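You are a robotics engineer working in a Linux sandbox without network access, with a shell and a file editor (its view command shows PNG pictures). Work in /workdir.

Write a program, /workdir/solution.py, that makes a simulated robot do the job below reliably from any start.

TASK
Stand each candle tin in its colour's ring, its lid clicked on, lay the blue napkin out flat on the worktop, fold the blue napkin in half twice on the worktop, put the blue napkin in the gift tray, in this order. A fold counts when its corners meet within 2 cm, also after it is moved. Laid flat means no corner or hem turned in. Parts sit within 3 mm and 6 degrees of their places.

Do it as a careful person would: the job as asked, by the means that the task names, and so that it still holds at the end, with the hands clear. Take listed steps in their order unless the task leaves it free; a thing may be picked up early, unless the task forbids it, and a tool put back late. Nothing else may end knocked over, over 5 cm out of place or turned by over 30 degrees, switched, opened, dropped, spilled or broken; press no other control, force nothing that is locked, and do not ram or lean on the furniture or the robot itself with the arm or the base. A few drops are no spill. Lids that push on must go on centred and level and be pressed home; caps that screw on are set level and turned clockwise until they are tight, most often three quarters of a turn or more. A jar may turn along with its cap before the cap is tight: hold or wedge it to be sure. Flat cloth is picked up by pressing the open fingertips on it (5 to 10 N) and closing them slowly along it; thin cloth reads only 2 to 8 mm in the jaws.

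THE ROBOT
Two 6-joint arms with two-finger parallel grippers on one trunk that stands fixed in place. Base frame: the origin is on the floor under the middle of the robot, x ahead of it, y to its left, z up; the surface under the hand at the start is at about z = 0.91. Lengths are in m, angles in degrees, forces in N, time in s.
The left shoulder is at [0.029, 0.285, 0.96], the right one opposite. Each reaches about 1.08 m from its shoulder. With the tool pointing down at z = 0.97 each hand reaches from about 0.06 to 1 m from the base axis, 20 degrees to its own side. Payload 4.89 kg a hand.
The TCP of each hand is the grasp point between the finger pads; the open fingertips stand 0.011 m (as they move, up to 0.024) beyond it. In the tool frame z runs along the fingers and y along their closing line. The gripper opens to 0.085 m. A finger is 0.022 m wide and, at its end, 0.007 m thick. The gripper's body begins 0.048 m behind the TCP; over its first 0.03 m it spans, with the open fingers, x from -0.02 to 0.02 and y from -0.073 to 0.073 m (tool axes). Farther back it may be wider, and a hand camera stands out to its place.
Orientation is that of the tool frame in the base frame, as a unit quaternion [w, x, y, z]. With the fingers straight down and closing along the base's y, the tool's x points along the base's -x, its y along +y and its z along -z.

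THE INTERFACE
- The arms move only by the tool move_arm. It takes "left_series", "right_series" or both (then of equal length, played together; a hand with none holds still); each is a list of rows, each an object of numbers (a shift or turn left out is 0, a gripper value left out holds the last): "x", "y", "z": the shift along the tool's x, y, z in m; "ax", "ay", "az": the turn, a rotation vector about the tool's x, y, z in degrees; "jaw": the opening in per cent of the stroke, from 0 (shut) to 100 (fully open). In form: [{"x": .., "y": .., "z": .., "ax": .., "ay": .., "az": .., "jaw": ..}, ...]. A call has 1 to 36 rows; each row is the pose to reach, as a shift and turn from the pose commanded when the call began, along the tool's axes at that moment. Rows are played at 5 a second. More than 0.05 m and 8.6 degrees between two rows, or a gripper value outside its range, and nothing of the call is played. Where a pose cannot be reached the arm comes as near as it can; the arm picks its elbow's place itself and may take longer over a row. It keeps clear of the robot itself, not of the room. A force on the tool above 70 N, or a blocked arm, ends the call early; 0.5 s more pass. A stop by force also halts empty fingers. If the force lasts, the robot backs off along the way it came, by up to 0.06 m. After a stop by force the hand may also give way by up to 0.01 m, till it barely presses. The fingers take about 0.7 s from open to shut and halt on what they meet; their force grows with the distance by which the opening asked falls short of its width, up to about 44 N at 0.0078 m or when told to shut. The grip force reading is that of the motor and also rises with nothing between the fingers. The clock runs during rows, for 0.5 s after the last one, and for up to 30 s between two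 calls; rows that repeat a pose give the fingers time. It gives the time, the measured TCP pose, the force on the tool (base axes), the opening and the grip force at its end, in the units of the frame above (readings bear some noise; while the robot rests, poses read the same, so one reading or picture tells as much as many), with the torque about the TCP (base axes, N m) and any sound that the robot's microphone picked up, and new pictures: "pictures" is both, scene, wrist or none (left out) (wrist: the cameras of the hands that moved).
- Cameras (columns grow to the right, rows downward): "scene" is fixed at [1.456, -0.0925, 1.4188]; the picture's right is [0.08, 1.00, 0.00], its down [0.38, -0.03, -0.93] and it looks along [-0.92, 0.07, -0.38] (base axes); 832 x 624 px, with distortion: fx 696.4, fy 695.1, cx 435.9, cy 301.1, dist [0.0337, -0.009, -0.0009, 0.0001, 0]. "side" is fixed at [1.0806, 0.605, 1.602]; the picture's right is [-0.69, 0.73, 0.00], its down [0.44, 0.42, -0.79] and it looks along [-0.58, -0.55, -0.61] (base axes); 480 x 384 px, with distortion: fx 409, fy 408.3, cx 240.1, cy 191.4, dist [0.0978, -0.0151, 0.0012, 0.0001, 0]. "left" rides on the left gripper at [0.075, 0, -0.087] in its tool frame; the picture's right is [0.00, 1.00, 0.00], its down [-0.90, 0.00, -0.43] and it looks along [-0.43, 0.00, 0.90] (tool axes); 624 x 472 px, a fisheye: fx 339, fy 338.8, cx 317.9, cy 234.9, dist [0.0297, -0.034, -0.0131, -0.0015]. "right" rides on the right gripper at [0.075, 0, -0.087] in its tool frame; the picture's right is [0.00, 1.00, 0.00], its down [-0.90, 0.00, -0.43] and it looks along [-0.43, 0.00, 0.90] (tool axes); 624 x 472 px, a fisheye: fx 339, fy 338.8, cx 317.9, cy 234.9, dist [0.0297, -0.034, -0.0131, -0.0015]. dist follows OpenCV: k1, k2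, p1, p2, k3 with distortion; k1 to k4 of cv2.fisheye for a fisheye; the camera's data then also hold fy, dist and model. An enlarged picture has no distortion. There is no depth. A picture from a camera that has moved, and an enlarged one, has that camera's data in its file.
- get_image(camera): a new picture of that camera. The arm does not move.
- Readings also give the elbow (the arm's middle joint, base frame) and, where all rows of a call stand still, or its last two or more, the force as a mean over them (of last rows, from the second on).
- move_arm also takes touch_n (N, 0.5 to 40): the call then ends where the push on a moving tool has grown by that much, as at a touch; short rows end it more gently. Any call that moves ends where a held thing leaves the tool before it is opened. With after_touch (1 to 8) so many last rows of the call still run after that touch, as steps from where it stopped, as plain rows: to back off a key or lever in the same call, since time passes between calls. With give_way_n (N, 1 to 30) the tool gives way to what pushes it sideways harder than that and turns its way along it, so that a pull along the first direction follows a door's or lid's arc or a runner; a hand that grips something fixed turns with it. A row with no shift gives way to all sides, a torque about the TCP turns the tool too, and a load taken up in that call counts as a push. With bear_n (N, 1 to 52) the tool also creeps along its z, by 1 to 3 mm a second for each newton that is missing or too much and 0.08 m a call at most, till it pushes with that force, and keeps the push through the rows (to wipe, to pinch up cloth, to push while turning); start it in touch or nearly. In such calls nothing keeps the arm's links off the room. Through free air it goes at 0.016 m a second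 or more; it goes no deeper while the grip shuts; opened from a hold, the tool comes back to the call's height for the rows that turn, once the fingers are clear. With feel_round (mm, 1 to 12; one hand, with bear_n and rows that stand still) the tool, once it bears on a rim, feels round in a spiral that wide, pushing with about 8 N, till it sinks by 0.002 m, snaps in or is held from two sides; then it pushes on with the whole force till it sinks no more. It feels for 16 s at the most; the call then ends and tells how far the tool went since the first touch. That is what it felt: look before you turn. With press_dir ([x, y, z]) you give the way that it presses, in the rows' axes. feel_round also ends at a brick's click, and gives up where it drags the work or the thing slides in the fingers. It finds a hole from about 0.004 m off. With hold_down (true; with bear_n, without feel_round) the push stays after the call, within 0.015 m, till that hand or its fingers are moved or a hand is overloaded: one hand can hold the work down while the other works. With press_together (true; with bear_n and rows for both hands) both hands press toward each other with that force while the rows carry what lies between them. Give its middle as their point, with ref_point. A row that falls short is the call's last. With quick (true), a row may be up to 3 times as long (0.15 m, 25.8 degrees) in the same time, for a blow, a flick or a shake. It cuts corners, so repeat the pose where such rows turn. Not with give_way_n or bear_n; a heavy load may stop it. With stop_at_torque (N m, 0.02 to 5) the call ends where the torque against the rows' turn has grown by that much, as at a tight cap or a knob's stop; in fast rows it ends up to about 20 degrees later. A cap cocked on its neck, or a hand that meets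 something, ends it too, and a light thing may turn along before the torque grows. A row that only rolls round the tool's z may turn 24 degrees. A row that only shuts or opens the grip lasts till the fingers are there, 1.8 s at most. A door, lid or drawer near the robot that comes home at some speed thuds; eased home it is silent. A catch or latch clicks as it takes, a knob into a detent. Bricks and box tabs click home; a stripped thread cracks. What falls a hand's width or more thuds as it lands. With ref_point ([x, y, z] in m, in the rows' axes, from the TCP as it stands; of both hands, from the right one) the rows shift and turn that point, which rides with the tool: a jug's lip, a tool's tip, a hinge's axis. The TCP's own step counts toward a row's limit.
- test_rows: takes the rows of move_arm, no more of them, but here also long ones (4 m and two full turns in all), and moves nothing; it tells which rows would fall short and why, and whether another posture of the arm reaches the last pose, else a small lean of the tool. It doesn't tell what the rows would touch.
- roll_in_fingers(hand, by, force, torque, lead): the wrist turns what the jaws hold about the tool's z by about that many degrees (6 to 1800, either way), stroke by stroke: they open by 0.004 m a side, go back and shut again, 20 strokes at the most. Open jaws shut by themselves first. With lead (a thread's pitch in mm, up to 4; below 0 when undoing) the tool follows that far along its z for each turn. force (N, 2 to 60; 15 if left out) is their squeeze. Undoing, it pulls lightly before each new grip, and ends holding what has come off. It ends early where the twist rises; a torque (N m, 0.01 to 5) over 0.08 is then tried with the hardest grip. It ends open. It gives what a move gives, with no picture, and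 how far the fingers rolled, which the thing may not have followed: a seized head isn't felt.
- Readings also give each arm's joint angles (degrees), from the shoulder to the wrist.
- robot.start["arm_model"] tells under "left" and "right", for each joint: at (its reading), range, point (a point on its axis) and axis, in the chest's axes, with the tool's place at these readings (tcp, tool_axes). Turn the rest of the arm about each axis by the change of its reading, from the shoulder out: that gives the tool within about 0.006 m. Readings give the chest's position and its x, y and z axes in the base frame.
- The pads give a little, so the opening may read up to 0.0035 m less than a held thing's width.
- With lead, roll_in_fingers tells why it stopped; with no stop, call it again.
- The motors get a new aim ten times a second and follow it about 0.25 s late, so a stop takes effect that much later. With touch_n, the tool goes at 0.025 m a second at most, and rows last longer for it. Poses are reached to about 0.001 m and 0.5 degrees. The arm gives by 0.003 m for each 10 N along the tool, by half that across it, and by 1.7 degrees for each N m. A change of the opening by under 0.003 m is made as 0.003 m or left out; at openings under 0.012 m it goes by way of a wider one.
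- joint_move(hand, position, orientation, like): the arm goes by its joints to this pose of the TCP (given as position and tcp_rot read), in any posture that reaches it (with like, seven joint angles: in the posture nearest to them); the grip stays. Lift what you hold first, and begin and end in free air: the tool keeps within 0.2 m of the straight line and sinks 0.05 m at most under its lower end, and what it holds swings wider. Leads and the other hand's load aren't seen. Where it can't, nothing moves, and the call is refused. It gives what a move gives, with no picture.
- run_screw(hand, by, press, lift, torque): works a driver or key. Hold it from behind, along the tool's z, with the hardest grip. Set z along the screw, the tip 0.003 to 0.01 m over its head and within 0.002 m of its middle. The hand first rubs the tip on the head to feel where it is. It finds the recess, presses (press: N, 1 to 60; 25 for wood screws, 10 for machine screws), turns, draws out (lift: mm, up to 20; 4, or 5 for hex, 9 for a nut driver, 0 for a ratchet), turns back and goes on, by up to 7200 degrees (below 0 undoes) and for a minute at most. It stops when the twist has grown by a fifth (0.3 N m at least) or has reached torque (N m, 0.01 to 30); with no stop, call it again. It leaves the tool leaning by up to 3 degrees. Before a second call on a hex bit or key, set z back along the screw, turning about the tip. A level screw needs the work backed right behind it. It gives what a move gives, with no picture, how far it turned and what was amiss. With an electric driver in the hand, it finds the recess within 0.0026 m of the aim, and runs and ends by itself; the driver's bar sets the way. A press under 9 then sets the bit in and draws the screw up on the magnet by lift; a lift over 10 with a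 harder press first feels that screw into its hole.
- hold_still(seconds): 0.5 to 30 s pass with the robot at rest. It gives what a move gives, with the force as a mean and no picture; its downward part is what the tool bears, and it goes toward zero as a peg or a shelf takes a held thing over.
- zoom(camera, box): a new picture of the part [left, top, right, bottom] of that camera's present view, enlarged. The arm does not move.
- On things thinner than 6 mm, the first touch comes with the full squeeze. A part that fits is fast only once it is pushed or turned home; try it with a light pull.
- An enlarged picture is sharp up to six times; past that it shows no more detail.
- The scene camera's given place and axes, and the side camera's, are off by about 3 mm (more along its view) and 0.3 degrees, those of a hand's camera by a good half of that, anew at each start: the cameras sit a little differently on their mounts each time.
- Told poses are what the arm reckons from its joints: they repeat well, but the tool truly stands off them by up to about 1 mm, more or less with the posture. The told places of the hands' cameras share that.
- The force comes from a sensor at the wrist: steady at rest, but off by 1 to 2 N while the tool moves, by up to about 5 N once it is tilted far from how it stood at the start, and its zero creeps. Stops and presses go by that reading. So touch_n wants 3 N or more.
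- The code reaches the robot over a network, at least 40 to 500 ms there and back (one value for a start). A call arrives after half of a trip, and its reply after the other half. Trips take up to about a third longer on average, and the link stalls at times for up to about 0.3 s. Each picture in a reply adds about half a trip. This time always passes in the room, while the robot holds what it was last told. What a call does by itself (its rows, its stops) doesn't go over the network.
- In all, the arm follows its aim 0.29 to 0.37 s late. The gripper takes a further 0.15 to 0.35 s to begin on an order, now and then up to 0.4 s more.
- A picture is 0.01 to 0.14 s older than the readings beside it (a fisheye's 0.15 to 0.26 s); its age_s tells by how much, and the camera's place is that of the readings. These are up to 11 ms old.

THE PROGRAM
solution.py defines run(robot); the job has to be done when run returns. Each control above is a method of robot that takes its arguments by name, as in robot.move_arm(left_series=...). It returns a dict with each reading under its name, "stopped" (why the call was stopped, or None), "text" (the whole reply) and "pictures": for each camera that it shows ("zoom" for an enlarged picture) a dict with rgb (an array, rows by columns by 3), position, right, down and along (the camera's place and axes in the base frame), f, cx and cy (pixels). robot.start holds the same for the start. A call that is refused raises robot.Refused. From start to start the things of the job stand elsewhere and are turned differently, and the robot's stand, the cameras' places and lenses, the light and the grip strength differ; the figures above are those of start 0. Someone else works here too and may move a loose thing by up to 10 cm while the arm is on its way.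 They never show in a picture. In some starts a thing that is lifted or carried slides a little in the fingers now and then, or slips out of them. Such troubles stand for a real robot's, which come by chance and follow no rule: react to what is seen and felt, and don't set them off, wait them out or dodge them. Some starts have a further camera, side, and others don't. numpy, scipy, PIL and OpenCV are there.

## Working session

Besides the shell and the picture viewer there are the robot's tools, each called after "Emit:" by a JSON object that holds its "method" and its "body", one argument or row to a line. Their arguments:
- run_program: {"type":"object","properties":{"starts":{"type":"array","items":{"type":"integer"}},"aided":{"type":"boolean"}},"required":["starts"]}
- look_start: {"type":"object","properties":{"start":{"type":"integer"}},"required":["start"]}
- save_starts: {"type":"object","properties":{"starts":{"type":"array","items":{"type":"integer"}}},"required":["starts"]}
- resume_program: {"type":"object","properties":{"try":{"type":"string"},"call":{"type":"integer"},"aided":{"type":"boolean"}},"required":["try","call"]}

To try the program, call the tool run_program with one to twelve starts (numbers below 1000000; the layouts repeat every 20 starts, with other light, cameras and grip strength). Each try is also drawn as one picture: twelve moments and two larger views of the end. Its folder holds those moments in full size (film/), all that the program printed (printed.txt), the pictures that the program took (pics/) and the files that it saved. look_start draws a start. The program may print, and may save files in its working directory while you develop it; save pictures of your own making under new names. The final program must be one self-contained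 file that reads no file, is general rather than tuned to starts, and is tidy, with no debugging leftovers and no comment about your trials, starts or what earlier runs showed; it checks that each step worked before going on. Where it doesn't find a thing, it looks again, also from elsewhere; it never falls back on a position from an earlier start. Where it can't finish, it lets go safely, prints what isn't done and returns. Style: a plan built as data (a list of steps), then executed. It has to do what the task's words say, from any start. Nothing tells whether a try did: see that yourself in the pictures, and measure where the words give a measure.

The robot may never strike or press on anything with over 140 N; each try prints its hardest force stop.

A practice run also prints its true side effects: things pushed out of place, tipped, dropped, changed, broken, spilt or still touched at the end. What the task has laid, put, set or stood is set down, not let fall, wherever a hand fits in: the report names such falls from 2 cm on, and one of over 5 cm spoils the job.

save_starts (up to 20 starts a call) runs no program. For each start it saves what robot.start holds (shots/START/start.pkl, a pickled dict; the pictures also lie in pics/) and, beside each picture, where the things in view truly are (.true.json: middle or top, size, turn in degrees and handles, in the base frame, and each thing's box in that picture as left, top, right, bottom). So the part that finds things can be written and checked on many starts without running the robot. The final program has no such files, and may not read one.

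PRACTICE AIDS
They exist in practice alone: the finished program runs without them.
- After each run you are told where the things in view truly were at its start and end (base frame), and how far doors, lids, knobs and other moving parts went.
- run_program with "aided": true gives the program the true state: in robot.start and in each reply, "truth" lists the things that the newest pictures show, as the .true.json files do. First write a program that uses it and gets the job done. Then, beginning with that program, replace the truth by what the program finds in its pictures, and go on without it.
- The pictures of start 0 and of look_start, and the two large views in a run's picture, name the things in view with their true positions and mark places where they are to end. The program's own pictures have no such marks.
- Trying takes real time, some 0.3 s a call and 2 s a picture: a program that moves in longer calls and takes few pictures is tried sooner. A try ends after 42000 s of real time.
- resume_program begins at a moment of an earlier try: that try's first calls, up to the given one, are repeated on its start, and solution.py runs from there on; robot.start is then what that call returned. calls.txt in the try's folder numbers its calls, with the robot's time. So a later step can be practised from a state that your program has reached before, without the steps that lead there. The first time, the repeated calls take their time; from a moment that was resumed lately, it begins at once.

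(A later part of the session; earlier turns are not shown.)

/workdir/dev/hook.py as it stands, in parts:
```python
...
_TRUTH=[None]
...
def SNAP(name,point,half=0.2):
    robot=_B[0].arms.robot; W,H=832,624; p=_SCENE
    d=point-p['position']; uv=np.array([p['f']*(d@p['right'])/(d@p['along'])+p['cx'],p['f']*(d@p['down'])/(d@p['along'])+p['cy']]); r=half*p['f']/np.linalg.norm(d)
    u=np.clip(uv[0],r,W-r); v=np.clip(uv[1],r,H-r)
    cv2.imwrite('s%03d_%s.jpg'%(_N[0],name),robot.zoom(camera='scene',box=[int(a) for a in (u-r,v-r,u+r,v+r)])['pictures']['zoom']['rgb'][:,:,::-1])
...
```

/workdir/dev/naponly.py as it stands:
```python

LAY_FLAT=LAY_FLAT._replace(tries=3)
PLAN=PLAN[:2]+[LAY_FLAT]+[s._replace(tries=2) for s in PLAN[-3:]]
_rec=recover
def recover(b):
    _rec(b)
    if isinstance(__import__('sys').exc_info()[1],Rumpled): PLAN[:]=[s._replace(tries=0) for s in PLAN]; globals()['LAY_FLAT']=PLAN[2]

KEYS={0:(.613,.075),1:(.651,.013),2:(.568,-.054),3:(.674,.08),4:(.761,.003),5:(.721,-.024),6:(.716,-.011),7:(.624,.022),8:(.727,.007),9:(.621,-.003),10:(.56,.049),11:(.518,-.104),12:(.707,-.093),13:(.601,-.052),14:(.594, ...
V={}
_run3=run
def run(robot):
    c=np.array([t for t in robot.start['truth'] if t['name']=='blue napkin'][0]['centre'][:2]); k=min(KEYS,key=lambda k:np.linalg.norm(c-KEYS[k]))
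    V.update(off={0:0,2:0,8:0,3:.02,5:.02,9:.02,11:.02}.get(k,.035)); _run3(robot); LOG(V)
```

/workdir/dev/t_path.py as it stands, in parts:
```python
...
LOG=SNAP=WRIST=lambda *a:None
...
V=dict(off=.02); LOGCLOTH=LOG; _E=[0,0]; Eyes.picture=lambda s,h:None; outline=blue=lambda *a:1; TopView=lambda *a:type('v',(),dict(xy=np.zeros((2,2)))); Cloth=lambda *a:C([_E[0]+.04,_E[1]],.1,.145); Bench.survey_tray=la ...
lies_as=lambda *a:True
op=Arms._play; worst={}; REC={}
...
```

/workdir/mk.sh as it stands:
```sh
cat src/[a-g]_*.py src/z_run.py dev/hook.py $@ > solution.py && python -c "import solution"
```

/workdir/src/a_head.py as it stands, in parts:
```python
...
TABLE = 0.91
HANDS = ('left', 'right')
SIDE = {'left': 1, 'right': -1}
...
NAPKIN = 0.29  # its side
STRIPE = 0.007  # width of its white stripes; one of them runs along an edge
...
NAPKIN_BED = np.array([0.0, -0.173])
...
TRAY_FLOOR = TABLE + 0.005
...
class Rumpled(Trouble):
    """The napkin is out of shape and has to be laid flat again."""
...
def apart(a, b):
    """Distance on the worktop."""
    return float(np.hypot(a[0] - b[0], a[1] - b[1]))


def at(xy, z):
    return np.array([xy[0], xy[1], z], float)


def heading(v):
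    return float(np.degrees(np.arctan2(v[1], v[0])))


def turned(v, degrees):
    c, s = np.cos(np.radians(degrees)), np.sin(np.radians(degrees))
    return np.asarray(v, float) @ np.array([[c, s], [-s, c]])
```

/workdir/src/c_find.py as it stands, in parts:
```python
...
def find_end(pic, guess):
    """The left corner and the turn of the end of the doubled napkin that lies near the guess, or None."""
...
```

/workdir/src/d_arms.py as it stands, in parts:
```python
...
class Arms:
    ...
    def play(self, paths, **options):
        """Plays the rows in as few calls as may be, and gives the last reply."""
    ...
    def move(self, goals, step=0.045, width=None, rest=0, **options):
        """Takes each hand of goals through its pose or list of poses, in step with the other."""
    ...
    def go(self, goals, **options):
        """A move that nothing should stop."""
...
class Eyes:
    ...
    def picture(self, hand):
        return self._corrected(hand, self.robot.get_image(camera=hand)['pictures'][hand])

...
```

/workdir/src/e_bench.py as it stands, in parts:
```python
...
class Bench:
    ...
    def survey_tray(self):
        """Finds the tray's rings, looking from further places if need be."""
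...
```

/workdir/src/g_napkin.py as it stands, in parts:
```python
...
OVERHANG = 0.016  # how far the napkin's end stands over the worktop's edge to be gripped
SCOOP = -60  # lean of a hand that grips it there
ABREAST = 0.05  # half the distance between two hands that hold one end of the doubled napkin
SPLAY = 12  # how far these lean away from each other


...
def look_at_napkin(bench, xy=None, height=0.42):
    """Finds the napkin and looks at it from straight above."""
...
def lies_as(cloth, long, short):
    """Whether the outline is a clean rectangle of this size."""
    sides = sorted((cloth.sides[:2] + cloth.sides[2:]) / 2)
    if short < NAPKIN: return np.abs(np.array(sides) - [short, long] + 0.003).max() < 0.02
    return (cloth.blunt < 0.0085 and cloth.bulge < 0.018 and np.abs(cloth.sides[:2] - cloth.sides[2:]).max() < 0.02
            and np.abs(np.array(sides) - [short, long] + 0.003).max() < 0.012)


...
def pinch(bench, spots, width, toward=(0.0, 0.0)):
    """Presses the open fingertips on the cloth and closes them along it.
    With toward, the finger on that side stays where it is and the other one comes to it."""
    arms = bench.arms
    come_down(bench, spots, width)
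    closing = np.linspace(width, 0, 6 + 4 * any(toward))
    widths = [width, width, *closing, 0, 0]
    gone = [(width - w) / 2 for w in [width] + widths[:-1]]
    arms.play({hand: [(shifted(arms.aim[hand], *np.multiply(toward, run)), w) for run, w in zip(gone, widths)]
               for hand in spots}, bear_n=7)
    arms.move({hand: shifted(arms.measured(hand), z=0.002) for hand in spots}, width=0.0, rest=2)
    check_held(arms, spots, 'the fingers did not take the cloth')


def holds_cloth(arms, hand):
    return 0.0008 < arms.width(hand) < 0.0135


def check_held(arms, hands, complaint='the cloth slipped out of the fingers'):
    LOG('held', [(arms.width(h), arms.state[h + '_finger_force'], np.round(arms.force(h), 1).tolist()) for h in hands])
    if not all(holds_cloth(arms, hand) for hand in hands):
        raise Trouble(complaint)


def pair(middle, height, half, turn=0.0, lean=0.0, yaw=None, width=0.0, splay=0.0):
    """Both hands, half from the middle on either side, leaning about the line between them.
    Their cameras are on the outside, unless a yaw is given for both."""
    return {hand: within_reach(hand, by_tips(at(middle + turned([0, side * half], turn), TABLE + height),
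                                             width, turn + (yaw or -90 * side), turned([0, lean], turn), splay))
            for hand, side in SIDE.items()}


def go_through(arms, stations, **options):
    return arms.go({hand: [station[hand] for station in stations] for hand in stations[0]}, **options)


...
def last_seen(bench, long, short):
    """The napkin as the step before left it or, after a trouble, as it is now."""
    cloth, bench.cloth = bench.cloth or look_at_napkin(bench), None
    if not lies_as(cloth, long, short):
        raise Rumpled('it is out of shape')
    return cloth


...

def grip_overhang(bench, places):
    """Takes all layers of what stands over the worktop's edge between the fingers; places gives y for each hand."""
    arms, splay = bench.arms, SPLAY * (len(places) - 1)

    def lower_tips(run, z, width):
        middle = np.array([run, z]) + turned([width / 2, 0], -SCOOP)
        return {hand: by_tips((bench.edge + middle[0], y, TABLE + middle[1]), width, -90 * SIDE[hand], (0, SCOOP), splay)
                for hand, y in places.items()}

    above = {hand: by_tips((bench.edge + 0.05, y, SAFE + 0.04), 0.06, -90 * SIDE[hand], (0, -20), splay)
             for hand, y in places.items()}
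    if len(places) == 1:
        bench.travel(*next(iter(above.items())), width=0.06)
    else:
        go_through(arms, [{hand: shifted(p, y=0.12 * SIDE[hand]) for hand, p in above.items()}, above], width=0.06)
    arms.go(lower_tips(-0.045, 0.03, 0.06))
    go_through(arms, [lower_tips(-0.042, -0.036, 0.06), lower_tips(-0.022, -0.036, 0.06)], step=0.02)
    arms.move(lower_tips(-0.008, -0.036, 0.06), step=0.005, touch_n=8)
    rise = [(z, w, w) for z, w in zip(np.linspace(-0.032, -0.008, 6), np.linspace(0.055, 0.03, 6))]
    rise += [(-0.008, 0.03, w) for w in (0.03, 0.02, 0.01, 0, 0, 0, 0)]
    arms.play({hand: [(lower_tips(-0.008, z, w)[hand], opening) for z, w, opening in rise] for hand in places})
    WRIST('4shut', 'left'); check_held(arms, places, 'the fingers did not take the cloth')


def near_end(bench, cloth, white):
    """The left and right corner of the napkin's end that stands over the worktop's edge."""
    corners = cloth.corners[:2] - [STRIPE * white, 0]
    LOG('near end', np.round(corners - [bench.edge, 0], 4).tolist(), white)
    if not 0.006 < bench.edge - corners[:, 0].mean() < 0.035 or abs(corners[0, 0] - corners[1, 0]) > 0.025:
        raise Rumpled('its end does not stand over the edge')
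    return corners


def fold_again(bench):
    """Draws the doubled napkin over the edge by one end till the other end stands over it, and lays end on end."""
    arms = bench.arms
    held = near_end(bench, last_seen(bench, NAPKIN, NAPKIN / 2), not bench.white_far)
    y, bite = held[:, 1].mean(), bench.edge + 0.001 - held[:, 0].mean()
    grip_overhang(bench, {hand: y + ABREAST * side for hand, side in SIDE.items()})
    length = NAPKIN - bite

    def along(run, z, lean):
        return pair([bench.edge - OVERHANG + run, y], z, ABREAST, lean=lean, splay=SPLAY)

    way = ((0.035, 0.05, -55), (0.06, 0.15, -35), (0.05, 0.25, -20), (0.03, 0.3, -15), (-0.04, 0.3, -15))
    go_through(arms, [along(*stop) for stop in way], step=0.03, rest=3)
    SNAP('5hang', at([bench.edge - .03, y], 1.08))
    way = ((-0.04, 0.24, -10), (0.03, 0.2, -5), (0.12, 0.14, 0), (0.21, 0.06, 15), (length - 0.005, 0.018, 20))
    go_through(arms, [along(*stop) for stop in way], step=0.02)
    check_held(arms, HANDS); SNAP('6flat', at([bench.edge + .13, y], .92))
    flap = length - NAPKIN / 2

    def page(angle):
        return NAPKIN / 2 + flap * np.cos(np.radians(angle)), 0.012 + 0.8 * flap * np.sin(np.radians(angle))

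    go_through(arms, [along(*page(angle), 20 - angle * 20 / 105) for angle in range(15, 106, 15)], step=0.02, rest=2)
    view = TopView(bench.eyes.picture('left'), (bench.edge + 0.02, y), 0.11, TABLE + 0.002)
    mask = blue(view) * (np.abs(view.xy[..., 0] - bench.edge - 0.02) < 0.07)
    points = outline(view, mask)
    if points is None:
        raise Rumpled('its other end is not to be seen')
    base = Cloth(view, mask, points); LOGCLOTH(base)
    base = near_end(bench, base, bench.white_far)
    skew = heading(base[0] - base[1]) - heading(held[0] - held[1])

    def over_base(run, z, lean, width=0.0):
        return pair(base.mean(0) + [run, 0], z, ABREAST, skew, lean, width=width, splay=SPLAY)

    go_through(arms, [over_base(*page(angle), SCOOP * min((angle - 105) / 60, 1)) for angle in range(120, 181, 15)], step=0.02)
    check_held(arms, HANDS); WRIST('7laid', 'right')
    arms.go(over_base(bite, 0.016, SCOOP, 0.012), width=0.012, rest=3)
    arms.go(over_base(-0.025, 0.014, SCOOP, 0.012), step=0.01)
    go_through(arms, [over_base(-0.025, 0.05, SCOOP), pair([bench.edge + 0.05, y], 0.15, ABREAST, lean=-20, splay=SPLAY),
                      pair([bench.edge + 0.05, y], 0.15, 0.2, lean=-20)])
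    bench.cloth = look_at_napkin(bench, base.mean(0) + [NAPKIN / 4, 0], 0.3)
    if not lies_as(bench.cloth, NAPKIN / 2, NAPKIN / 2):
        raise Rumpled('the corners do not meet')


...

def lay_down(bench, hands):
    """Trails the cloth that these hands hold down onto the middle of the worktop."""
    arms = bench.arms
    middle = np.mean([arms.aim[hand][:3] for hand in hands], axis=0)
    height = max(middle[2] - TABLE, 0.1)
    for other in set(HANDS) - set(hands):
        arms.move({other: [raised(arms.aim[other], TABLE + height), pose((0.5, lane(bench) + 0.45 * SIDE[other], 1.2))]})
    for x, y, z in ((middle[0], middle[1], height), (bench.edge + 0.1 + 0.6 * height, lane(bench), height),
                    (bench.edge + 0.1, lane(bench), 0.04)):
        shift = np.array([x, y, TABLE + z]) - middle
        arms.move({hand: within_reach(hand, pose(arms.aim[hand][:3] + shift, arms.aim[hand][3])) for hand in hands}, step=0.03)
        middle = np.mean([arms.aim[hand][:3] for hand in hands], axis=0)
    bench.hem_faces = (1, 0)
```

```bash
cd /workdir && python3 - <<'E'
p='src/g_napkin.py'; s=open(p).read()
s=s.replace('''SPLAY = 12  # how far these lean away from each other
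''','''EVEN, REACHING = (12, 12), (2, 25)  # how far the left and the right one lean away from the other
''')
s=s.replace('''width=0.0, splay=0.0):
    """Both hands''','''width=0.0, splay=(0, 0)):
    """Both hands''')
s=s.replace("turned([0, lean], turn), splay))\n            for hand, side in SIDE.items()}","turned([0, lean], turn), outward))\n            for (hand, side), outward in zip(SIDE.items(), splay)}")
a=s.index('def grip_overhang'); b=s.index('def near_end')
s=s[:a]+'''def grip_overhang(bench, y, splay):
    """Takes all layers of the end that stands over the worktop's edge between the fingers of both hands."""
    arms = bench.arms

    def lower_tips(run, z, width):
        middle = np.array([run, z]) + turned([width / 2, 0], -SCOOP)
        return pair([bench.edge + middle[0], y], middle[1], ABREAST, lean=SCOOP, width=width, splay=splay)

    go_through(arms, [pair([bench.edge + 0.05, y], 0.16, half, lean=-20, width=0.06, splay=splay) for half in (0.17, ABREAST)]
               + [lower_tips(-0.045, 0.03, 0.06)], width=0.06)
    go_through(arms, [lower_tips(-0.042, -0.036, 0.06), lower_tips(-0.022, -0.036, 0.06)], step=0.02)
    arms.move(lower_tips(-0.008, -0.036, 0.06), step=0.005, touch_n=8)
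    rise = [(z, w, w) for z, w in zip(np.linspace(-0.032, -0.008, 6), np.linspace(0.055, 0.03, 6))]
    rise += [(-0.008, 0.03, w) for w in (0.03, 0.02, 0.01, 0, 0, 0, 0)]
    arms.play({hand: [(lower_tips(-0.008, z, w)[hand], opening) for z, w, opening in rise] for hand in HANDS})
    check_held(arms, HANDS, 'the fingers did not take the cloth')


def part(arms, xy, splay):
    """Takes the two hands up over xy and away from each other."""
    go_through(arms, [pair(xy, 0.16, ABREAST, lean=-30, splay=splay), pair([xy[0], min(xy[1], 0.1)], 0.18, 0.2, lean=-20)])


'''+s[b:]
a=s.index('def fold_again'); b=s.index('def lay_down')
s=s[:a]+'''def fold_again(bench):
    """Draws the doubled napkin over the edge by one end till the other end stands over it, and lays end on end."""
    arms = bench.arms
    held = near_end(bench, last_seen(bench, NAPKIN, NAPKIN / 2), not bench.white_far)
    y, bite = held[:, 1].mean(), bench.edge + 0.001 - held[:, 0].mean()
    grip_overhang(bench, y, EVEN)
    bench.white_far = not bench.white_far
    length = NAPKIN - bite

    def along(run, z, lean):
        return pair([bench.edge - OVERHANG + run, y], z, ABREAST, lean=lean, splay=EVEN)

    way = ((0.035, 0.05, -55), (0.06, 0.15, -35), (0.05, 0.25, -20), (0.03, 0.3, -15), (-0.04, 0.3, -15))
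    go_through(arms, [along(*stop) for stop in way], step=0.03, rest=3)
    way = ((-0.04, 0.24, -10), (0.03, 0.2, -5), (0.12, 0.14, 0), (0.21, 0.06, 15), (length - 0.005, 0.018, 20))
    go_through(arms, [along(*stop) for stop in way], step=0.02)
    check_held(arms, HANDS)
    flap = length - NAPKIN / 2

    def page(angle):
        return NAPKIN / 2 + flap * np.cos(np.radians(angle)), 0.012 + 0.8 * flap * np.sin(np.radians(angle))

    go_through(arms, [along(*page(angle), 20 - angle * 20 / 105) for angle in range(15, 106, 15)], step=0.02, rest=2)
    found = find_end(bench.eyes.picture('left'), np.array([bench.edge, y]))
    if not found:
        raise Rumpled('its other end is not to be seen')
    corner, turn = found
    base = corner - turned([STRIPE * (not bench.white_far), apart(*held) / 2], turn)
    skew = turn - heading(turned(held[0] - held[1], -90))
    LOG('base', np.round(base - [bench.edge, y], 4), turn, skew, _TRUTH[0] and _TRUTH[0]['own_corners'])

    def over_base(run, z, lean, width=0.0):
        return pair(base + turned([run, 0], turn), z, ABREAST, skew, lean, width=width, splay=EVEN)

    go_through(arms, [over_base(*page(angle), SCOOP * min((angle - 105) / 60, 1)) for angle in range(120, 181, 15)], step=0.02)
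    check_held(arms, HANDS)
    arms.go(over_base(bite, 0.016, SCOOP, 0.012), width=0.012, rest=3)
    go_through(arms, [over_base(-0.025, 0.014, SCOOP, 0.012), over_base(-0.025, 0.05, SCOOP, 0.012)], step=0.01)
    part(arms, [bench.edge + 0.05, y], EVEN)
    bench.cloth = look_at_napkin(bench, base + [NAPKIN / 4, 0], 0.3)
    if not lies_as(bench.cloth, NAPKIN / 2, NAPKIN / 2):
        raise Rumpled('the corners do not meet')


def put_in_tray(bench):
    """Grips all layers of the folded napkin, carries it to the tray and lays it in, creased side first."""
    arms = bench.arms
    bench.survey_tray()
    bed = bench.tray + turned(NAPKIN_BED, bench.tray_turn)
    cloth = last_seen(bench, NAPKIN / 2, NAPKIN / 2)
    ends = near_end(bench, cloth, False)
    y, bite = ends[:, 1].mean(), bench.edge + 0.003 - ends[:, 0].mean()
    grip_overhang(bench, y, REACHING)

    def in_bed(run, z, lean, width=0.0):
        return pair(bed + turned([run + bite - 0.02, 0], bench.tray_turn), TRAY_FLOOR - TABLE + z, ABREAST,
                    bench.tray_turn - cloth.turn, lean, width=width, splay=REACHING)

    lift = ((0.015, 0.05, -55), (0.05, 0.13, -50), (0.07, 0.19, -50))
    go_through(arms, [pair([bench.edge + x, y], z, ABREAST, lean=lean, splay=REACHING) for x, z, lean in lift]
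               + [in_bed(0.03, 0.185, -50), in_bed(0.062, 0.16, -50)], step=0.025, rest=3)
    check_held(arms, HANDS); SNAP('8hang', at(bed, 1.0), .15)
    way = ((0.062, 0.13, -50), (0.035, 0.11, -50), (0.003, 0.085, -50), (-0.025, 0.055, -45), (-0.043, 0.028, -40),
           (-0.047, 0.016, -35), (-0.053, 0.016, -35))
    go_through(arms, [in_bed(*stop) for stop in way], step=0.012)
    check_held(arms, HANDS); SNAP('9in', at(bed, .92), .13)
    arms.go(in_bed(-0.054, 0.02, -35, 0.016), width=0.016, rest=3)
    go_through(arms, [in_bed(-0.072, 0.042, -35, 0.016), in_bed(-0.08, 0.1, -35, 0.016)], step=0.01)
    part(arms, bed - [0.06, 0], REACHING)
    cloth = look_at_napkin(bench, bed, 0.3)
    LOG('in bed', np.round(cloth.centre - bed, 3))


'''+s[b:]
s=s.replace('''    check_held(arms, spots, 'the fingers did not take the cloth')
''','''    check_held(arms, spots, 'the fingers did not take the cloth', least=0.0014)
''')
s=s.replace('''def holds_cloth(arms, hand):
    return 0.0008 < arms''','''def holds_cloth(arms, hand, least=0.0006):
    return least < arms''')
s=s.replace("complaint='the cloth slipped out of the fingers'):","complaint='the cloth slipped out of the fingers', least=0.0006):")
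s=s.replace("if not all(holds_cloth(arms, hand) for hand in hands):","if not all(holds_cloth(arms, hand, least) for hand in hands):")
open(p,'w').write(s)
p='dev/t_path.py'; s=open(p).read()
s=s.replace("lies_as=lambda","find_end=lambda p,g:(g+[-.01,.07],0); _TRUTH=[0]\nlies_as=lambda")
open(p,'w').write(s)
E
python3 dev/t_path.py; grep -h -A3 " hem " runs/01[478]_start*/log.txt | grep held | awk 'NR%1==0' | grep -o '(0\.00[0-9]*' | sort | uniq -c
```

```text
0 149 57 {'shake': 0.762, 'slide': 0.762, 'f1': 0.809, 'f2': 0.764, 'put': 0.705}
2 148 57 {'shake': 0.777, 'slide': 0.777, 'f1': 0.807, 'f2': 0.721, 'put': 0.613}
3 151 57 {'shake': 0.776, 'slide': 0.802, 'f1': 0.804, 'f2': 0.808, 'put': 0.773}
4 151 57 {'shake': 0.786, 'slide': 0.809, 'f1': 0.807, 'f2': 0.809, 'put': 0.764}
5 150 57 {'shake': 0.782, 'slide': 0.8, 'f1': 0.81, 'f2': 0.805, 'put': 0.707}
8 150 57 {'shake': 0.762, 'slide': 0.805, 'f1': 0.808, 'f2': 0.809, 'put': 0.727}
9 148 57 {'shake': 0.783, 'slide': 0.783, 'f1': 0.809, 'f2': 0.763, 'put': 0.665}
11 149 57 {'shake': 0.693, 'slide': 0.693, 'f1': 0.804, 'f2': 0.72, 'put': 0.615}
18 150 57 {'shake': 0.713, 'slide': 0.722, 'f1': 0.8, 'f2': 0.721, 'put': 0.72}
19 149 57 {'shake': 0.785, 'slide': 0.791, 'f1': 0.81, 'f2': 0.797, 'put': 0.7}
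      1 (0.0003
      1 (0.0004
      1 (0.0008
      1 (0.0009
      3 (0.0014
      6 (0.0015
     12 (0.0016
      3 (0.0017
     18 (0.0019
     62 (0.002
     62 (0.0021
     12 (0.0022
      3 (0.0024
      1 (0.0079
      1 (0.0083
      1 (0.0086
```

```bash
cd /workdir && sed -i 's/least=0.0014)/least=0.0012)/' src/g_napkin.py && ./mk.sh dev/naponly.py && cat > nap.sh <<'E'
# nap.sh RUN : short napkin report per start
for d in runs/$1_start*; do echo "== ${d#*start}"; grep -v 'done:\|cal \|  fit\|discs\|held\|{.off\| hem \|near end' $d/log.txt | awk -v pat="${2:-fold_once}" '$0~pat{f=1} f' | sed -e 's/TRUE .*open/TRUE/' -e 's/ blunt \([0-9]*\) .*/ blunt \1/' -e 's/CLOTH //' | cut -c1-${3:-170} | awk '/TRUE/{$1="";printf "%s",$0;next}{printf "%s%s",(NR>1?"\n":""),$0}END{print ""}'; done
E
chmod +x nap.sh
```

```text
(no output)
```

Emit:
{"method": "run_program", "body": {
  "starts": [100,103,105,108,109,111,113,119],
  "aided": true
}}

```text
start 100: the program ran to its end; ended at 230 s after 86 calls; force stops 0; side effects: none; picture: runs/019_start100/film.png
truly, at the start (base frame, m): candle tin middle [0.529, -0.453, 0.927], turned -87.0 degrees; candle tin middle [0.504, -0.334, 0.927], turned 94.0 degrees; candle tin middle [0.674, -0.12, 0.927], turned -10.0 degrees; candle tin middle [0.695, -0.254, 0.927], turned 95.0 degrees; tin lid middle [0.529, -0.182, 0.916], turned -97.0 degrees; tin lid middle [0.582, -0.378, 0.916], turned -171.0 degrees; tin lid middle [0.614, -0.256, 0.916], turned -177.0 degrees; tin lid middle [0.674, -0.405, 0.916], turned 171.0 degrees; blue napkin middle [0.613, 0.075, 0.928], its own corners [[0.638, 0.116, 0.911], [0.683, 0.031, 0.911], [0.551, -0.025, 0.911], [0.522, 0.183, 0.911]],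 30% lying open; worktop top [0.85, 0.12, 0.91], turned -90.0 degrees; gift tray top [0.605, 0.364, 0.914], turned -90.0 degrees; gift tray middle [0.605, 0.44, 0.922], turned -90.0 degrees
truly, at the end (base frame, m): candle tin middle [0.529, -0.453, 0.927], turned -87.0 degrees; candle tin middle [0.504, -0.334, 0.927], turned 94.0 degrees; candle tin middle [0.674, -0.12, 0.927], turned -10.0 degrees; candle tin middle [0.695, -0.254, 0.927], turned 95.0 degrees; tin lid middle [0.529, -0.182, 0.916], turned -97.0 degrees; tin lid middle [0.582, -0.378, 0.916], turned -171.0 degrees; tin lid middle [0.614, -0.256, 0.916], turned -177.0 degrees; tin lid middle [0.674, -0.405, 0.916], turned 171.0 degrees; blue napkin middle [0.6, 0.362, 0.918], its own corners [[0.531, 0.291, 0.916], [0.529, 0.294, 0.924], [0.526, 0.296, 0.922], [0.533, 0.29, 0.917]], 25% lying open; worktop top [0.85, 0.12, 0.91], turned -90.0 degrees; gift tray top [0.605, 0.364, 0.914], turned -90.0 degrees; gift tray middle [0.605, 0.44, 0.922], turned -90.0 degrees; whelk shell middle [0.761, 0.372, 0.923], turned 64.0 degrees; cockle shell middle [0.76, 0.422, 0.921], turned -74.0 degrees; scallop shell middle [0.776, 0.316, 0.919], turned -134.0 degrees; scallop shell middle [0.768, 0.488, 0.92], turned -86.0 degrees
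truly, parts that move: kitchen scale tare button slides from 0 (shut) to 2 (open) mm: -0 at the start, -0 to -0 on the way, -0 at the end; top linen drawer unit drawer slides from 0 (shut) to 475 (open) mm: -0 at the start, -0 to -0 on the way, -0 at the end

start 103: the program ran to its end; ended at 226 s after 86 calls; force stops 0; side effects: none; picture: runs/019_start103/film.png
truly, at the start (base frame, m): candle tin middle [0.619, -0.154, 0.927], turned -116.0 degrees; candle tin middle [0.581, -0.239, 0.927], turned 129.0 degrees; candle tin middle [0.707, -0.15, 0.927], turned 179.0 degrees; candle tin middle [0.711, -0.231, 0.927], turned 145.0 degrees; tin lid middle [0.567, -0.336, 0.916], turned -94.0 degrees; tin lid middle [0.599, -0.452, 0.916], turned 166.0 degrees; tin lid middle [0.72, -0.352, 0.916], turned -64.0 degrees; tin lid middle [0.726, -0.453, 0.916], turned 92.0 degrees; blue napkin middle [0.674, 0.081, 0.924], its own corners [[0.713, 0.114, 0.911], [0.737, 0.02, 0.911], [0.607, 0.001, 0.911], [0.626, 0.218, 0.911]], 31% lying open; worktop top [0.9, 0.17, 0.91], turned -90.0 degrees; gift tray top [0.655, 0.414, 0.914], turned -90.0 degrees; gift tray middle [0.655, 0.49, 0.922], turned -90.0 degrees
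truly, at the end (base frame, m): candle tin middle [0.619, -0.154, 0.927], turned -116.0 degrees; candle tin middle [0.581, -0.239, 0.927], turned 129.0 degrees; candle tin middle [0.707, -0.15, 0.927], turned 179.0 degrees; candle tin middle [0.711, -0.231, 0.927], turned 145.0 degrees; tin lid middle [0.567, -0.336, 0.916], turned -94.0 degrees; tin lid middle [0.599, -0.452, 0.916], turned 166.0 degrees; tin lid middle [0.72, -0.352, 0.916], turned -64.0 degrees; tin lid middle [0.726, -0.453, 0.916], turned 92.0 degrees; blue napkin middle [0.65, 0.41, 0.918], its own corners [[0.584, 0.338, 0.916], [0.58, 0.34, 0.921], [0.576, 0.342, 0.921], [0.586, 0.336, 0.916]], 25% lying open; worktop top [0.9, 0.17, 0.91], turned -90.0 degrees; gift tray top [0.655, 0.414, 0.914], turned -90.0 degrees; gift tray middle [0.655, 0.49, 0.922], turned -90.0 degrees; whelk shell middle [0.81, 0.422, 0.923], turned 64.0 degrees; cockle shell middle [0.81, 0.472, 0.921], turned -74.0 degrees; scallop shell middle [0.826, 0.366, 0.919], turned -134.0 degrees; scallop shell middle [0.818, 0.538, 0.92], turned -86.0 degrees
truly, parts that move: kitchen scale tare button slides from 0 (shut) to 2 (open) mm: -0 at the start, -0 to -0 on the way, -0 at the end; top linen drawer unit drawer slides from 0 (shut) to 475 (open) mm: -0 at the start, -0 to -0 on the way, -0 at the end

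start 105: the program ran to its end; ended at 232 s after 86 calls; force stops 0; side effects: none; picture: runs/019_start105/film.png
truly, at the start (base frame, m): candle tin middle [0.603, -0.361, 0.927], turned 167.0 degrees; candle tin middle [0.597, -0.454, 0.927], turned 135.0 degrees; candle tin middle [0.757, -0.227, 0.927], turned -35.0 degrees; candle tin middle [0.709, -0.373, 0.927], turned 35.0 degrees; tin lid middle [0.682, -0.494, 0.916], turned 12.0 degrees; tin lid middle [0.631, -0.595, 0.916], turned 29.0 degrees; tin lid middle [0.765, -0.457, 0.916], turned -172.0 degrees; tin lid middle [0.764, -0.583, 0.916], turned -133.0 degrees; blue napkin middle [0.721, -0.024, 0.924], its own corners [[0.763, 0.006, 0.911], [0.793, -0.084, 0.911], [0.615, -0.101, 0.911], [0.669, 0.106, 0.911]], 33% lying open; worktop top [0.95, 0.02, 0.91], turned -90.0 degrees; gift tray top [0.705, 0.264, 0.914], turned -90.0 degrees; gift tray middle [0.705, 0.34, 0.922], turned -90.0 degrees
truly, at the end (base frame, m): candle tin middle [0.603, -0.361, 0.927], turned 167.0 degrees; candle tin middle [0.597, -0.454, 0.927], turned 135.0 degrees; candle tin middle [0.757, -0.227, 0.927], turned -35.0 degrees; candle tin middle [0.709, -0.373, 0.927], turned 35.0 degrees; tin lid middle [0.682, -0.494, 0.916], turned 12.0 degrees; tin lid middle [0.631, -0.595, 0.916], turned 29.0 degrees; tin lid middle [0.765, -0.457, 0.916], turned -172.0 degrees; tin lid middle [0.764, -0.583, 0.916], turned -133.0 degrees; blue napkin middle [0.699, 0.257, 0.918], its own corners [[0.626, 0.184, 0.916], [0.631, 0.192, 0.922], [0.626, 0.196, 0.921], [0.629, 0.186, 0.917]], 26% lying open; worktop top [0.95, 0.02, 0.91], turned -90.0 degrees; gift tray top [0.705, 0.264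, 0.914], turned -90.0 degrees; gift tray middle [0.705, 0.34, 0.922], turned -90.0 degrees; whelk shell middle [0.861, 0.272, 0.923], turned 64.0 degrees; cockle shell middle [0.86, 0.322, 0.921], turned -74.0 degrees; scallop shell middle [0.876, 0.216, 0.919], turned -134.0 degrees; scallop shell middle [0.868, 0.388, 0.92], turned -86.0 degrees
truly, parts that move: kitchen scale tare button slides from 0 (shut) to 2 (open) mm: -0 at the start, -0 to -0 on the way, -0 at the end; top linen drawer unit drawer slides from 0 (shut) to 475 (open) mm: -0 at the start, -0 to -0 on the way, -0 at the end; right glassware cupboard door turns from 0 (shut) to 94 (open) degrees: 0 at the start, 0 to 0 on the way, 0 at the end

start 108: the program ran to its end; ended at 191 s after 88 calls; force stops 0; side effects: gf napkin on the floor; picture: runs/019_start108/film.png
truly, at the start (base frame, m): candle tin middle [0.753, -0.185, 0.927], turned -71.0 degrees; candle tin middle [0.662, -0.31, 0.927], turned -109.0 degrees; candle tin middle [0.726, -0.451, 0.927], turned 125.0 degrees; candle tin middle [0.758, -0.3, 0.927], turned 8.0 degrees; tin lid middle [0.628, -0.183, 0.916], turned -115.0 degrees; tin lid middle [0.602, -0.531, 0.916], turned -3.0 degrees; tin lid middle [0.629, -0.426, 0.916], turned 156.0 degrees; tin lid middle [0.716, -0.548, 0.916], turned 172.0 degrees; blue napkin middle [0.727, 0.007, 0.928], its own corners [[0.766, 0.037, 0.911], [0.792, -0.05, 0.911], [0.629, -0.049, 0.911], [0.708, 0.143, 0.911]], 31% lying open; worktop top [0.95, 0.07, 0.91], turned -90.0 degrees; gift tray top [0.705, 0.314, 0.914], turned -90.0 degrees; top linen drawer unit drawer middle [0.792, -0.305, 0.776], slid to -0.0 (shut 0.0, open 0.475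); tea towel middle [0.94, -0.375, 0.913], its own corners [[0.826, -0.542, 0.911], [0.831, -0.54, 0.913], [0.83, -0.534, 0.914], [0.83, -0.529, 0.916]], 27% lying open
truly, at the end (base frame, m): candle tin middle [0.753, -0.185, 0.927], turned -71.0 degrees; candle tin middle [0.662, -0.31, 0.927], turned -109.0 degrees; candle tin middle [0.726, -0.451, 0.927], turned 125.0 degrees; candle tin middle [0.758, -0.3, 0.927], turned 8.0 degrees; tin lid middle [0.628, -0.183, 0.916], turned -115.0 degrees; tin lid middle [0.602, -0.531, 0.916], turned -3.0 degrees; tin lid middle [0.629, -0.426, 0.916], turned 156.0 degrees; tin lid middle [0.716, -0.548, 0.916], turned 172.0 degrees; blue napkin middle [0.546, 0.16, 0.014], its own corners [[0.579, 0.1, 0.001], [0.595, 0.072, 0.001], [0.485, 0.048, 0.006], [0.551, 0.155, 0.001]], 21% lying open; worktop top [0.95, 0.07, 0.91], turned -90.0 degrees; gift tray top [0.705, 0.314, 0.914], turned -90.0 degrees; scallop shell middle [0.876, 0.266, 0.919], turned -134.0 degrees; whelk shell middle [0.935, 0.275, 0.926], turned 69.0 degrees; whelk shell middle [0.861, 0.322, 0.923], turned 64.0 degrees
truly, parts that move: top linen drawer unit drawer slides from 0 (shut) to 475 (open) mm: -0 at the start, -0 to -0 on the way, -0 at the end; second linen drawer unit drawer slides from 0 (shut) to 475 (open) mm: 0 at the start, 0 to 0 on the way, 0 at the end; right glassware cupboard door turns from 0 (shut) to 94 (open) degrees: 0 at the start, 0 to 0 on the way, 0 at the end
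174 trouble with "the napkin folded twice": the napkin is not to be seen
187 trouble with "the napkin folded twice": the napkin is not to be seen
190 NOT DONE: the napkin folded twice
190 NOT DONE: the napkin put in the tray

start 109: the program ran to its end; ended at 233 s after 86 calls; force stops 0; side effects: none; picture: runs/019_start109/film.png
truly, at the start (base frame, m): candle tin middle [0.682, -0.409, 0.927], turned 85.0 degrees; candle tin middle [0.539, -0.246, 0.927], turned 98.0 degrees; candle tin middle [0.638, -0.218, 0.927], turned -27.0 degrees; candle tin middle [0.647, -0.332, 0.927], turned 77.0 degrees; tin lid middle [0.511, -0.439, 0.916], turned -95.0 degrees; tin lid middle [0.531, -0.543, 0.916], turned -24.0 degrees; tin lid middle [0.522, -0.337, 0.916], turned 34.0 degrees; tin lid middle [0.67, -0.499, 0.916], turned -166.0 degrees; blue napkin middle [0.621, -0.003, 0.927], its own corners [[0.664, 0.032, 0.911], [0.684, -0.045, 0.911], [0.535, -0.08, 0.911], [0.592, 0.128, 0.911]], 32% lying open; worktop top [0.85, 0.07, 0.91], turned -90.0 degrees; gift tray top [0.605, 0.314, 0.914], turned -90.0 degrees; scallop shell middle [0.776, 0.266, 0.919], turned -134.0 degrees; gift tray middle [0.605, 0.39, 0.922], turned -90.0 degrees; whelk shell middle [0.761, 0.322, 0.923], turned 64.0 degrees; whelk shell middle [0.835, 0.275, 0.926], turned 69.0 degrees; cockle shell middle [0.76, 0.372, 0.921], turned -74.0 degrees
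truly, at the end (base frame, m): candle tin middle [0.682, -0.409, 0.927], turned 85.0 degrees; candle tin middle [0.539, -0.246, 0.927], turned 98.0 degrees; candle tin middle [0.638, -0.218, 0.927], turned -27.0 degrees; candle tin middle [0.647, -0.332, 0.927], turned 77.0 degrees; tin lid middle [0.511, -0.439, 0.916], turned -95.0 degrees; tin lid middle [0.531, -0.543, 0.916], turned -24.0 degrees; tin lid middle [0.522, -0.337, 0.916], turned 34.0 degrees; tin lid middle [0.67, -0.499, 0.916], turned -166.0 degrees; blue napkin middle [0.6, 0.308, 0.918], its own corners [[0.53, 0.237, 0.916], [0.528, 0.24, 0.919], [0.527, 0.243, 0.918], [0.53, 0.245, 0.917]], 27% lying open; worktop top [0.85, 0.07, 0.91], turned -90.0 degrees; gift tray top [0.605, 0.314, 0.914], turned -90.0 degrees; gift tray middle [0.605, 0.39, 0.922], turned -90.0 degrees; whelk shell middle [0.761, 0.322, 0.923], turned 64.0 degrees; cockle shell middle [0.76, 0.372, 0.921], turned -74.0 degrees; scallop shell middle [0.776, 0.266, 0.919], turned -134.0 degrees; scallop shell middle [0.768, 0.438, 0.92], turned -86.0 degrees
truly, parts that move: kitchen scale tare button slides from 0 (shut) to 2 (open) mm: -0 at the start, -0 to -0 on the way, -0 at the end; top linen drawer unit drawer slides from 0 (shut) to 475 (open) mm: -0 at the start, -0 to -0 on the way, -0 at the end

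start 111: the program ran to its end; ended at 297 s after 97 calls; force stops 0; side effects: none; picture: runs/019_start111/film.png
truly, at the start (base frame, m): candle tin middle [0.468, -0.319, 0.927], turned 105.0 degrees; candle tin middle [0.428, -0.458, 0.927], turned 81.0 degrees; candle tin middle [0.65, -0.268, 0.927], turned -97.0 degrees; candle tin middle [0.585, -0.436, 0.927], turned 41.0 degrees; tin lid middle [0.422, -0.549, 0.916], turned -92.0 degrees; tin lid middle [0.459, -0.627, 0.916], turned -83.0 degrees; tin lid middle [0.575, -0.546, 0.916], turned -88.0 degrees; tin lid middle [0.578, -0.624, 0.916], turned 165.0 degrees; blue napkin middle [0.518, -0.104, 0.927], its own corners [[0.544, -0.044, 0.911], [0.589, -0.129, 0.911], [0.486, -0.196, 0.911], [0.417, 0.0, 0.911]], 35% lying open; worktop top [0.75, -0.03, 0.91], turned -90.0 degrees; gift tray top [0.505, 0.214, 0.914], turned -90.0 degrees; scallop shell middle [0.676, 0.166, 0.919], turned -134.0 degrees; gift tray middle [0.505, 0.29, 0.922], turned -90.0 degrees; whelk shell middle [0.66, 0.222, 0.923], turned 64.0 degrees; whelk shell middle [0.735, 0.175, 0.926], turned 69.0 degrees; cockle shell middle [0.66, 0.272, 0.921], turned -74.0 degrees
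truly, at the end (base frame, m): candle tin middle [0.468, -0.319, 0.927], turned 105.0 degrees; candle tin middle [0.428, -0.458, 0.927], turned 81.0 degrees; candle tin middle [0.65, -0.268, 0.927], turned -97.0 degrees; candle tin middle [0.585, -0.436, 0.927], turned 41.0 degrees; tin lid middle [0.422, -0.549, 0.916], turned -92.0 degrees; tin lid middle [0.459, -0.627, 0.916], turned -83.0 degrees; tin lid middle [0.575, -0.546, 0.916], turned -88.0 degrees; tin lid middle [0.578, -0.624, 0.916], turned 165.0 degrees; blue napkin middle [0.501, 0.211, 0.918], its own corners [[0.432, 0.138, 0.916], [0.432, 0.143, 0.923], [0.429, 0.146, 0.922], [0.438, 0.136, 0.916]], 25% lying open; worktop top [0.75, -0.03, 0.91], turned -90.0 degrees; gift tray top [0.505, 0.214, 0.914], turned -90.0 degrees; gift tray middle [0.505, 0.29, 0.922], turned -90.0 degrees; whelk shell middle [0.66, 0.222, 0.923], turned 64.0 degrees; cockle shell middle [0.66, 0.272, 0.921], turned -74.0 degrees; scallop shell middle [0.676, 0.166, 0.919], turned -134.0 degrees; scallop shell middle [0.668, 0.338, 0.92], turned -86.0 degrees
truly, parts that move: kitchen scale tare button slides from 0 (shut) to 2 (open) mm: -0 at the start, -0 to -0 on the way, -0 at the end; top linen drawer unit drawer slides from 0 (shut) to 475 (open) mm: -0 at the start, -0 to -0 on the way, -0 at the end
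80 trouble with "the napkin laid out flat": the fingers did not take the cloth

start 113: the program ran to its end; ended at 292 s after 111 calls; force stops 0; side effects: none; picture: runs/019_start113/film.png
truly, at the start (base frame, m): candle tin middle [0.532, -0.223, 0.927], turned -34.0 degrees; candle tin middle [0.53, -0.393, 0.927], turned -121.0 degrees; candle tin middle [0.678, -0.313, 0.927], turned -17.0 degrees; candle tin middle [0.616, -0.407, 0.927], turned 96.0 degrees; tin lid middle [0.532, -0.476, 0.916], turned -83.0 degrees; tin lid middle [0.545, -0.552, 0.916], turned -89.0 degrees; tin lid middle [0.66, -0.495, 0.916], turned -85.0 degrees; tin lid middle [0.661, -0.585, 0.916], turned -75.0 degrees; blue napkin middle [0.601, -0.052, 0.928], its own corners [[0.647, -0.01, 0.911], [0.673, -0.11, 0.911], [0.554, -0.129, 0.911], [0.525, 0.077, 0.911]], 32% lying open; worktop top [0.85, 0.02, 0.91], turned -90.0 degrees; gift tray top [0.605, 0.264, 0.914], turned -90.0 degrees; gift tray middle [0.605, 0.34, 0.922], turned -90.0 degrees; scallop shell middle [0.776, 0.216, 0.919], turned -134.0 degrees; whelk shell middle [0.76, 0.272, 0.923], turned 64.0 degrees; top linen drawer unit drawer middle [0.692, -0.355, 0.776], slid to -0.0 (shut 0.0, open 0.475)
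truly, at the end (base frame, m): candle tin middle [0.532, -0.223, 0.927], turned -34.0 degrees; candle tin middle [0.53, -0.393, 0.927], turned -121.0 degrees; candle tin middle [0.678, -0.313, 0.927], turned -17.0 degrees; candle tin middle [0.616, -0.407, 0.927], turned 96.0 degrees; tin lid middle [0.532, -0.476, 0.916], turned -83.0 degrees; tin lid middle [0.545, -0.552, 0.916], turned -89.0 degrees; tin lid middle [0.66, -0.495, 0.916], turned -85.0 degrees; tin lid middle [0.661, -0.585, 0.916], turned -75.0 degrees; blue napkin middle [0.599, 0.26, 0.918], its own corners [[0.527, 0.186, 0.919], [0.533, 0.192, 0.919], [0.529, 0.191, 0.92], [0.532, 0.185, 0.916]], 26% lying open; worktop top [0.85, 0.02, 0.91], turned -90.0 degrees; gift tray top [0.605, 0.264, 0.914], turned -90.0 degrees; gift tray middle [0.605, 0.34, 0.922], turned -90.0 degrees; whelk shell middle [0.76, 0.272, 0.923], turned 64.0 degrees; cockle shell middle [0.76, 0.322, 0.921], turned -74.0 degrees; scallop shell middle [0.776, 0.216, 0.919], turned -134.0 degrees; scallop shell middle [0.768, 0.388, 0.92], turned -86.0 degrees
truly, parts that move: top linen drawer unit drawer slides from 0 (shut) to 475 (open) mm: -0 at the start, -0 to -0 on the way, -0 at the end; kitchen scale tare button slides from 0 (shut) to 2 (open) mm: -0 at the start, -0 to -0 on the way, -0 at the end
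101 trouble with "the napkin laid out flat": it does not lie flat yet

start 119: the program ran to its end; ended at 225 s after 86 calls; force stops 0; side effects: none; picture: runs/019_start119/film.png
truly, at the start (base frame, m): candle tin middle [0.569, -0.309, 0.927], turned -178.0 degrees; candle tin middle [0.541, -0.434, 0.927], turned -96.0 degrees; candle tin middle [0.724, -0.304, 0.927], turned -64.0 degrees; candle tin middle [0.717, -0.416, 0.927], turned 18.0 degrees; tin lid middle [0.568, -0.537, 0.916], turned 83.0 degrees; tin lid middle [0.583, -0.625, 0.916], turned -85.0 degrees; tin lid middle [0.673, -0.508, 0.916], turned -71.0 degrees; tin lid middle [0.709, -0.614, 0.916], turned 73.0 degrees; blue napkin middle [0.697, -0.095, 0.927], its own corners [[0.728, -0.058, 0.911], [0.755, -0.146, 0.911], [0.646, -0.198, 0.911], [0.58, -0.008, 0.911]], 30% lying open; worktop top [0.9, -0.03, 0.91], turned -90.0 degrees; gift tray top [0.655, 0.214, 0.914], turned -90.0 degrees
truly, at the end (base frame, m): candle tin middle [0.569, -0.309, 0.927], turned -178.0 degrees; candle tin middle [0.541, -0.434, 0.927], turned -96.0 degrees; candle tin middle [0.724, -0.304, 0.927], turned -64.0 degrees; candle tin middle [0.717, -0.416, 0.927], turned 18.0 degrees; tin lid middle [0.568, -0.537, 0.916], turned 83.0 degrees; tin lid middle [0.583, -0.625, 0.916], turned -85.0 degrees; tin lid middle [0.673, -0.508, 0.916], turned -71.0 degrees; tin lid middle [0.709, -0.614, 0.916], turned 73.0 degrees; blue napkin middle [0.652, 0.208, 0.918], its own corners [[0.585, 0.134, 0.916], [0.581, 0.141, 0.926], [0.579, 0.142, 0.921], [0.585, 0.139, 0.917]], 27% lying open; worktop top [0.9, -0.03, 0.91], turned -90.0 degrees; gift tray top [0.655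, 0.214, 0.914], turned -90.0 degrees; gift tray middle [0.655, 0.29, 0.922], turned -90.0 degrees; whelk shell middle [0.81, 0.222, 0.923], turned 64.0 degrees; cockle shell middle [0.81, 0.272, 0.921], turned -74.0 degrees; scallop shell middle [0.826, 0.166, 0.919], turned -134.0 degrees; scallop shell middle [0.818, 0.338, 0.92], turned -86.0 degrees
truly, parts that move: kitchen scale tare button slides from 0 (shut) to 2 (open) mm: -0 at the start, -0 to -0 on the way, -0 at the end; top linen drawer unit drawer slides from 0 (shut) to 475 (open) mm: -0 at the start, -0 to -0 on the way, -0 at the end
```

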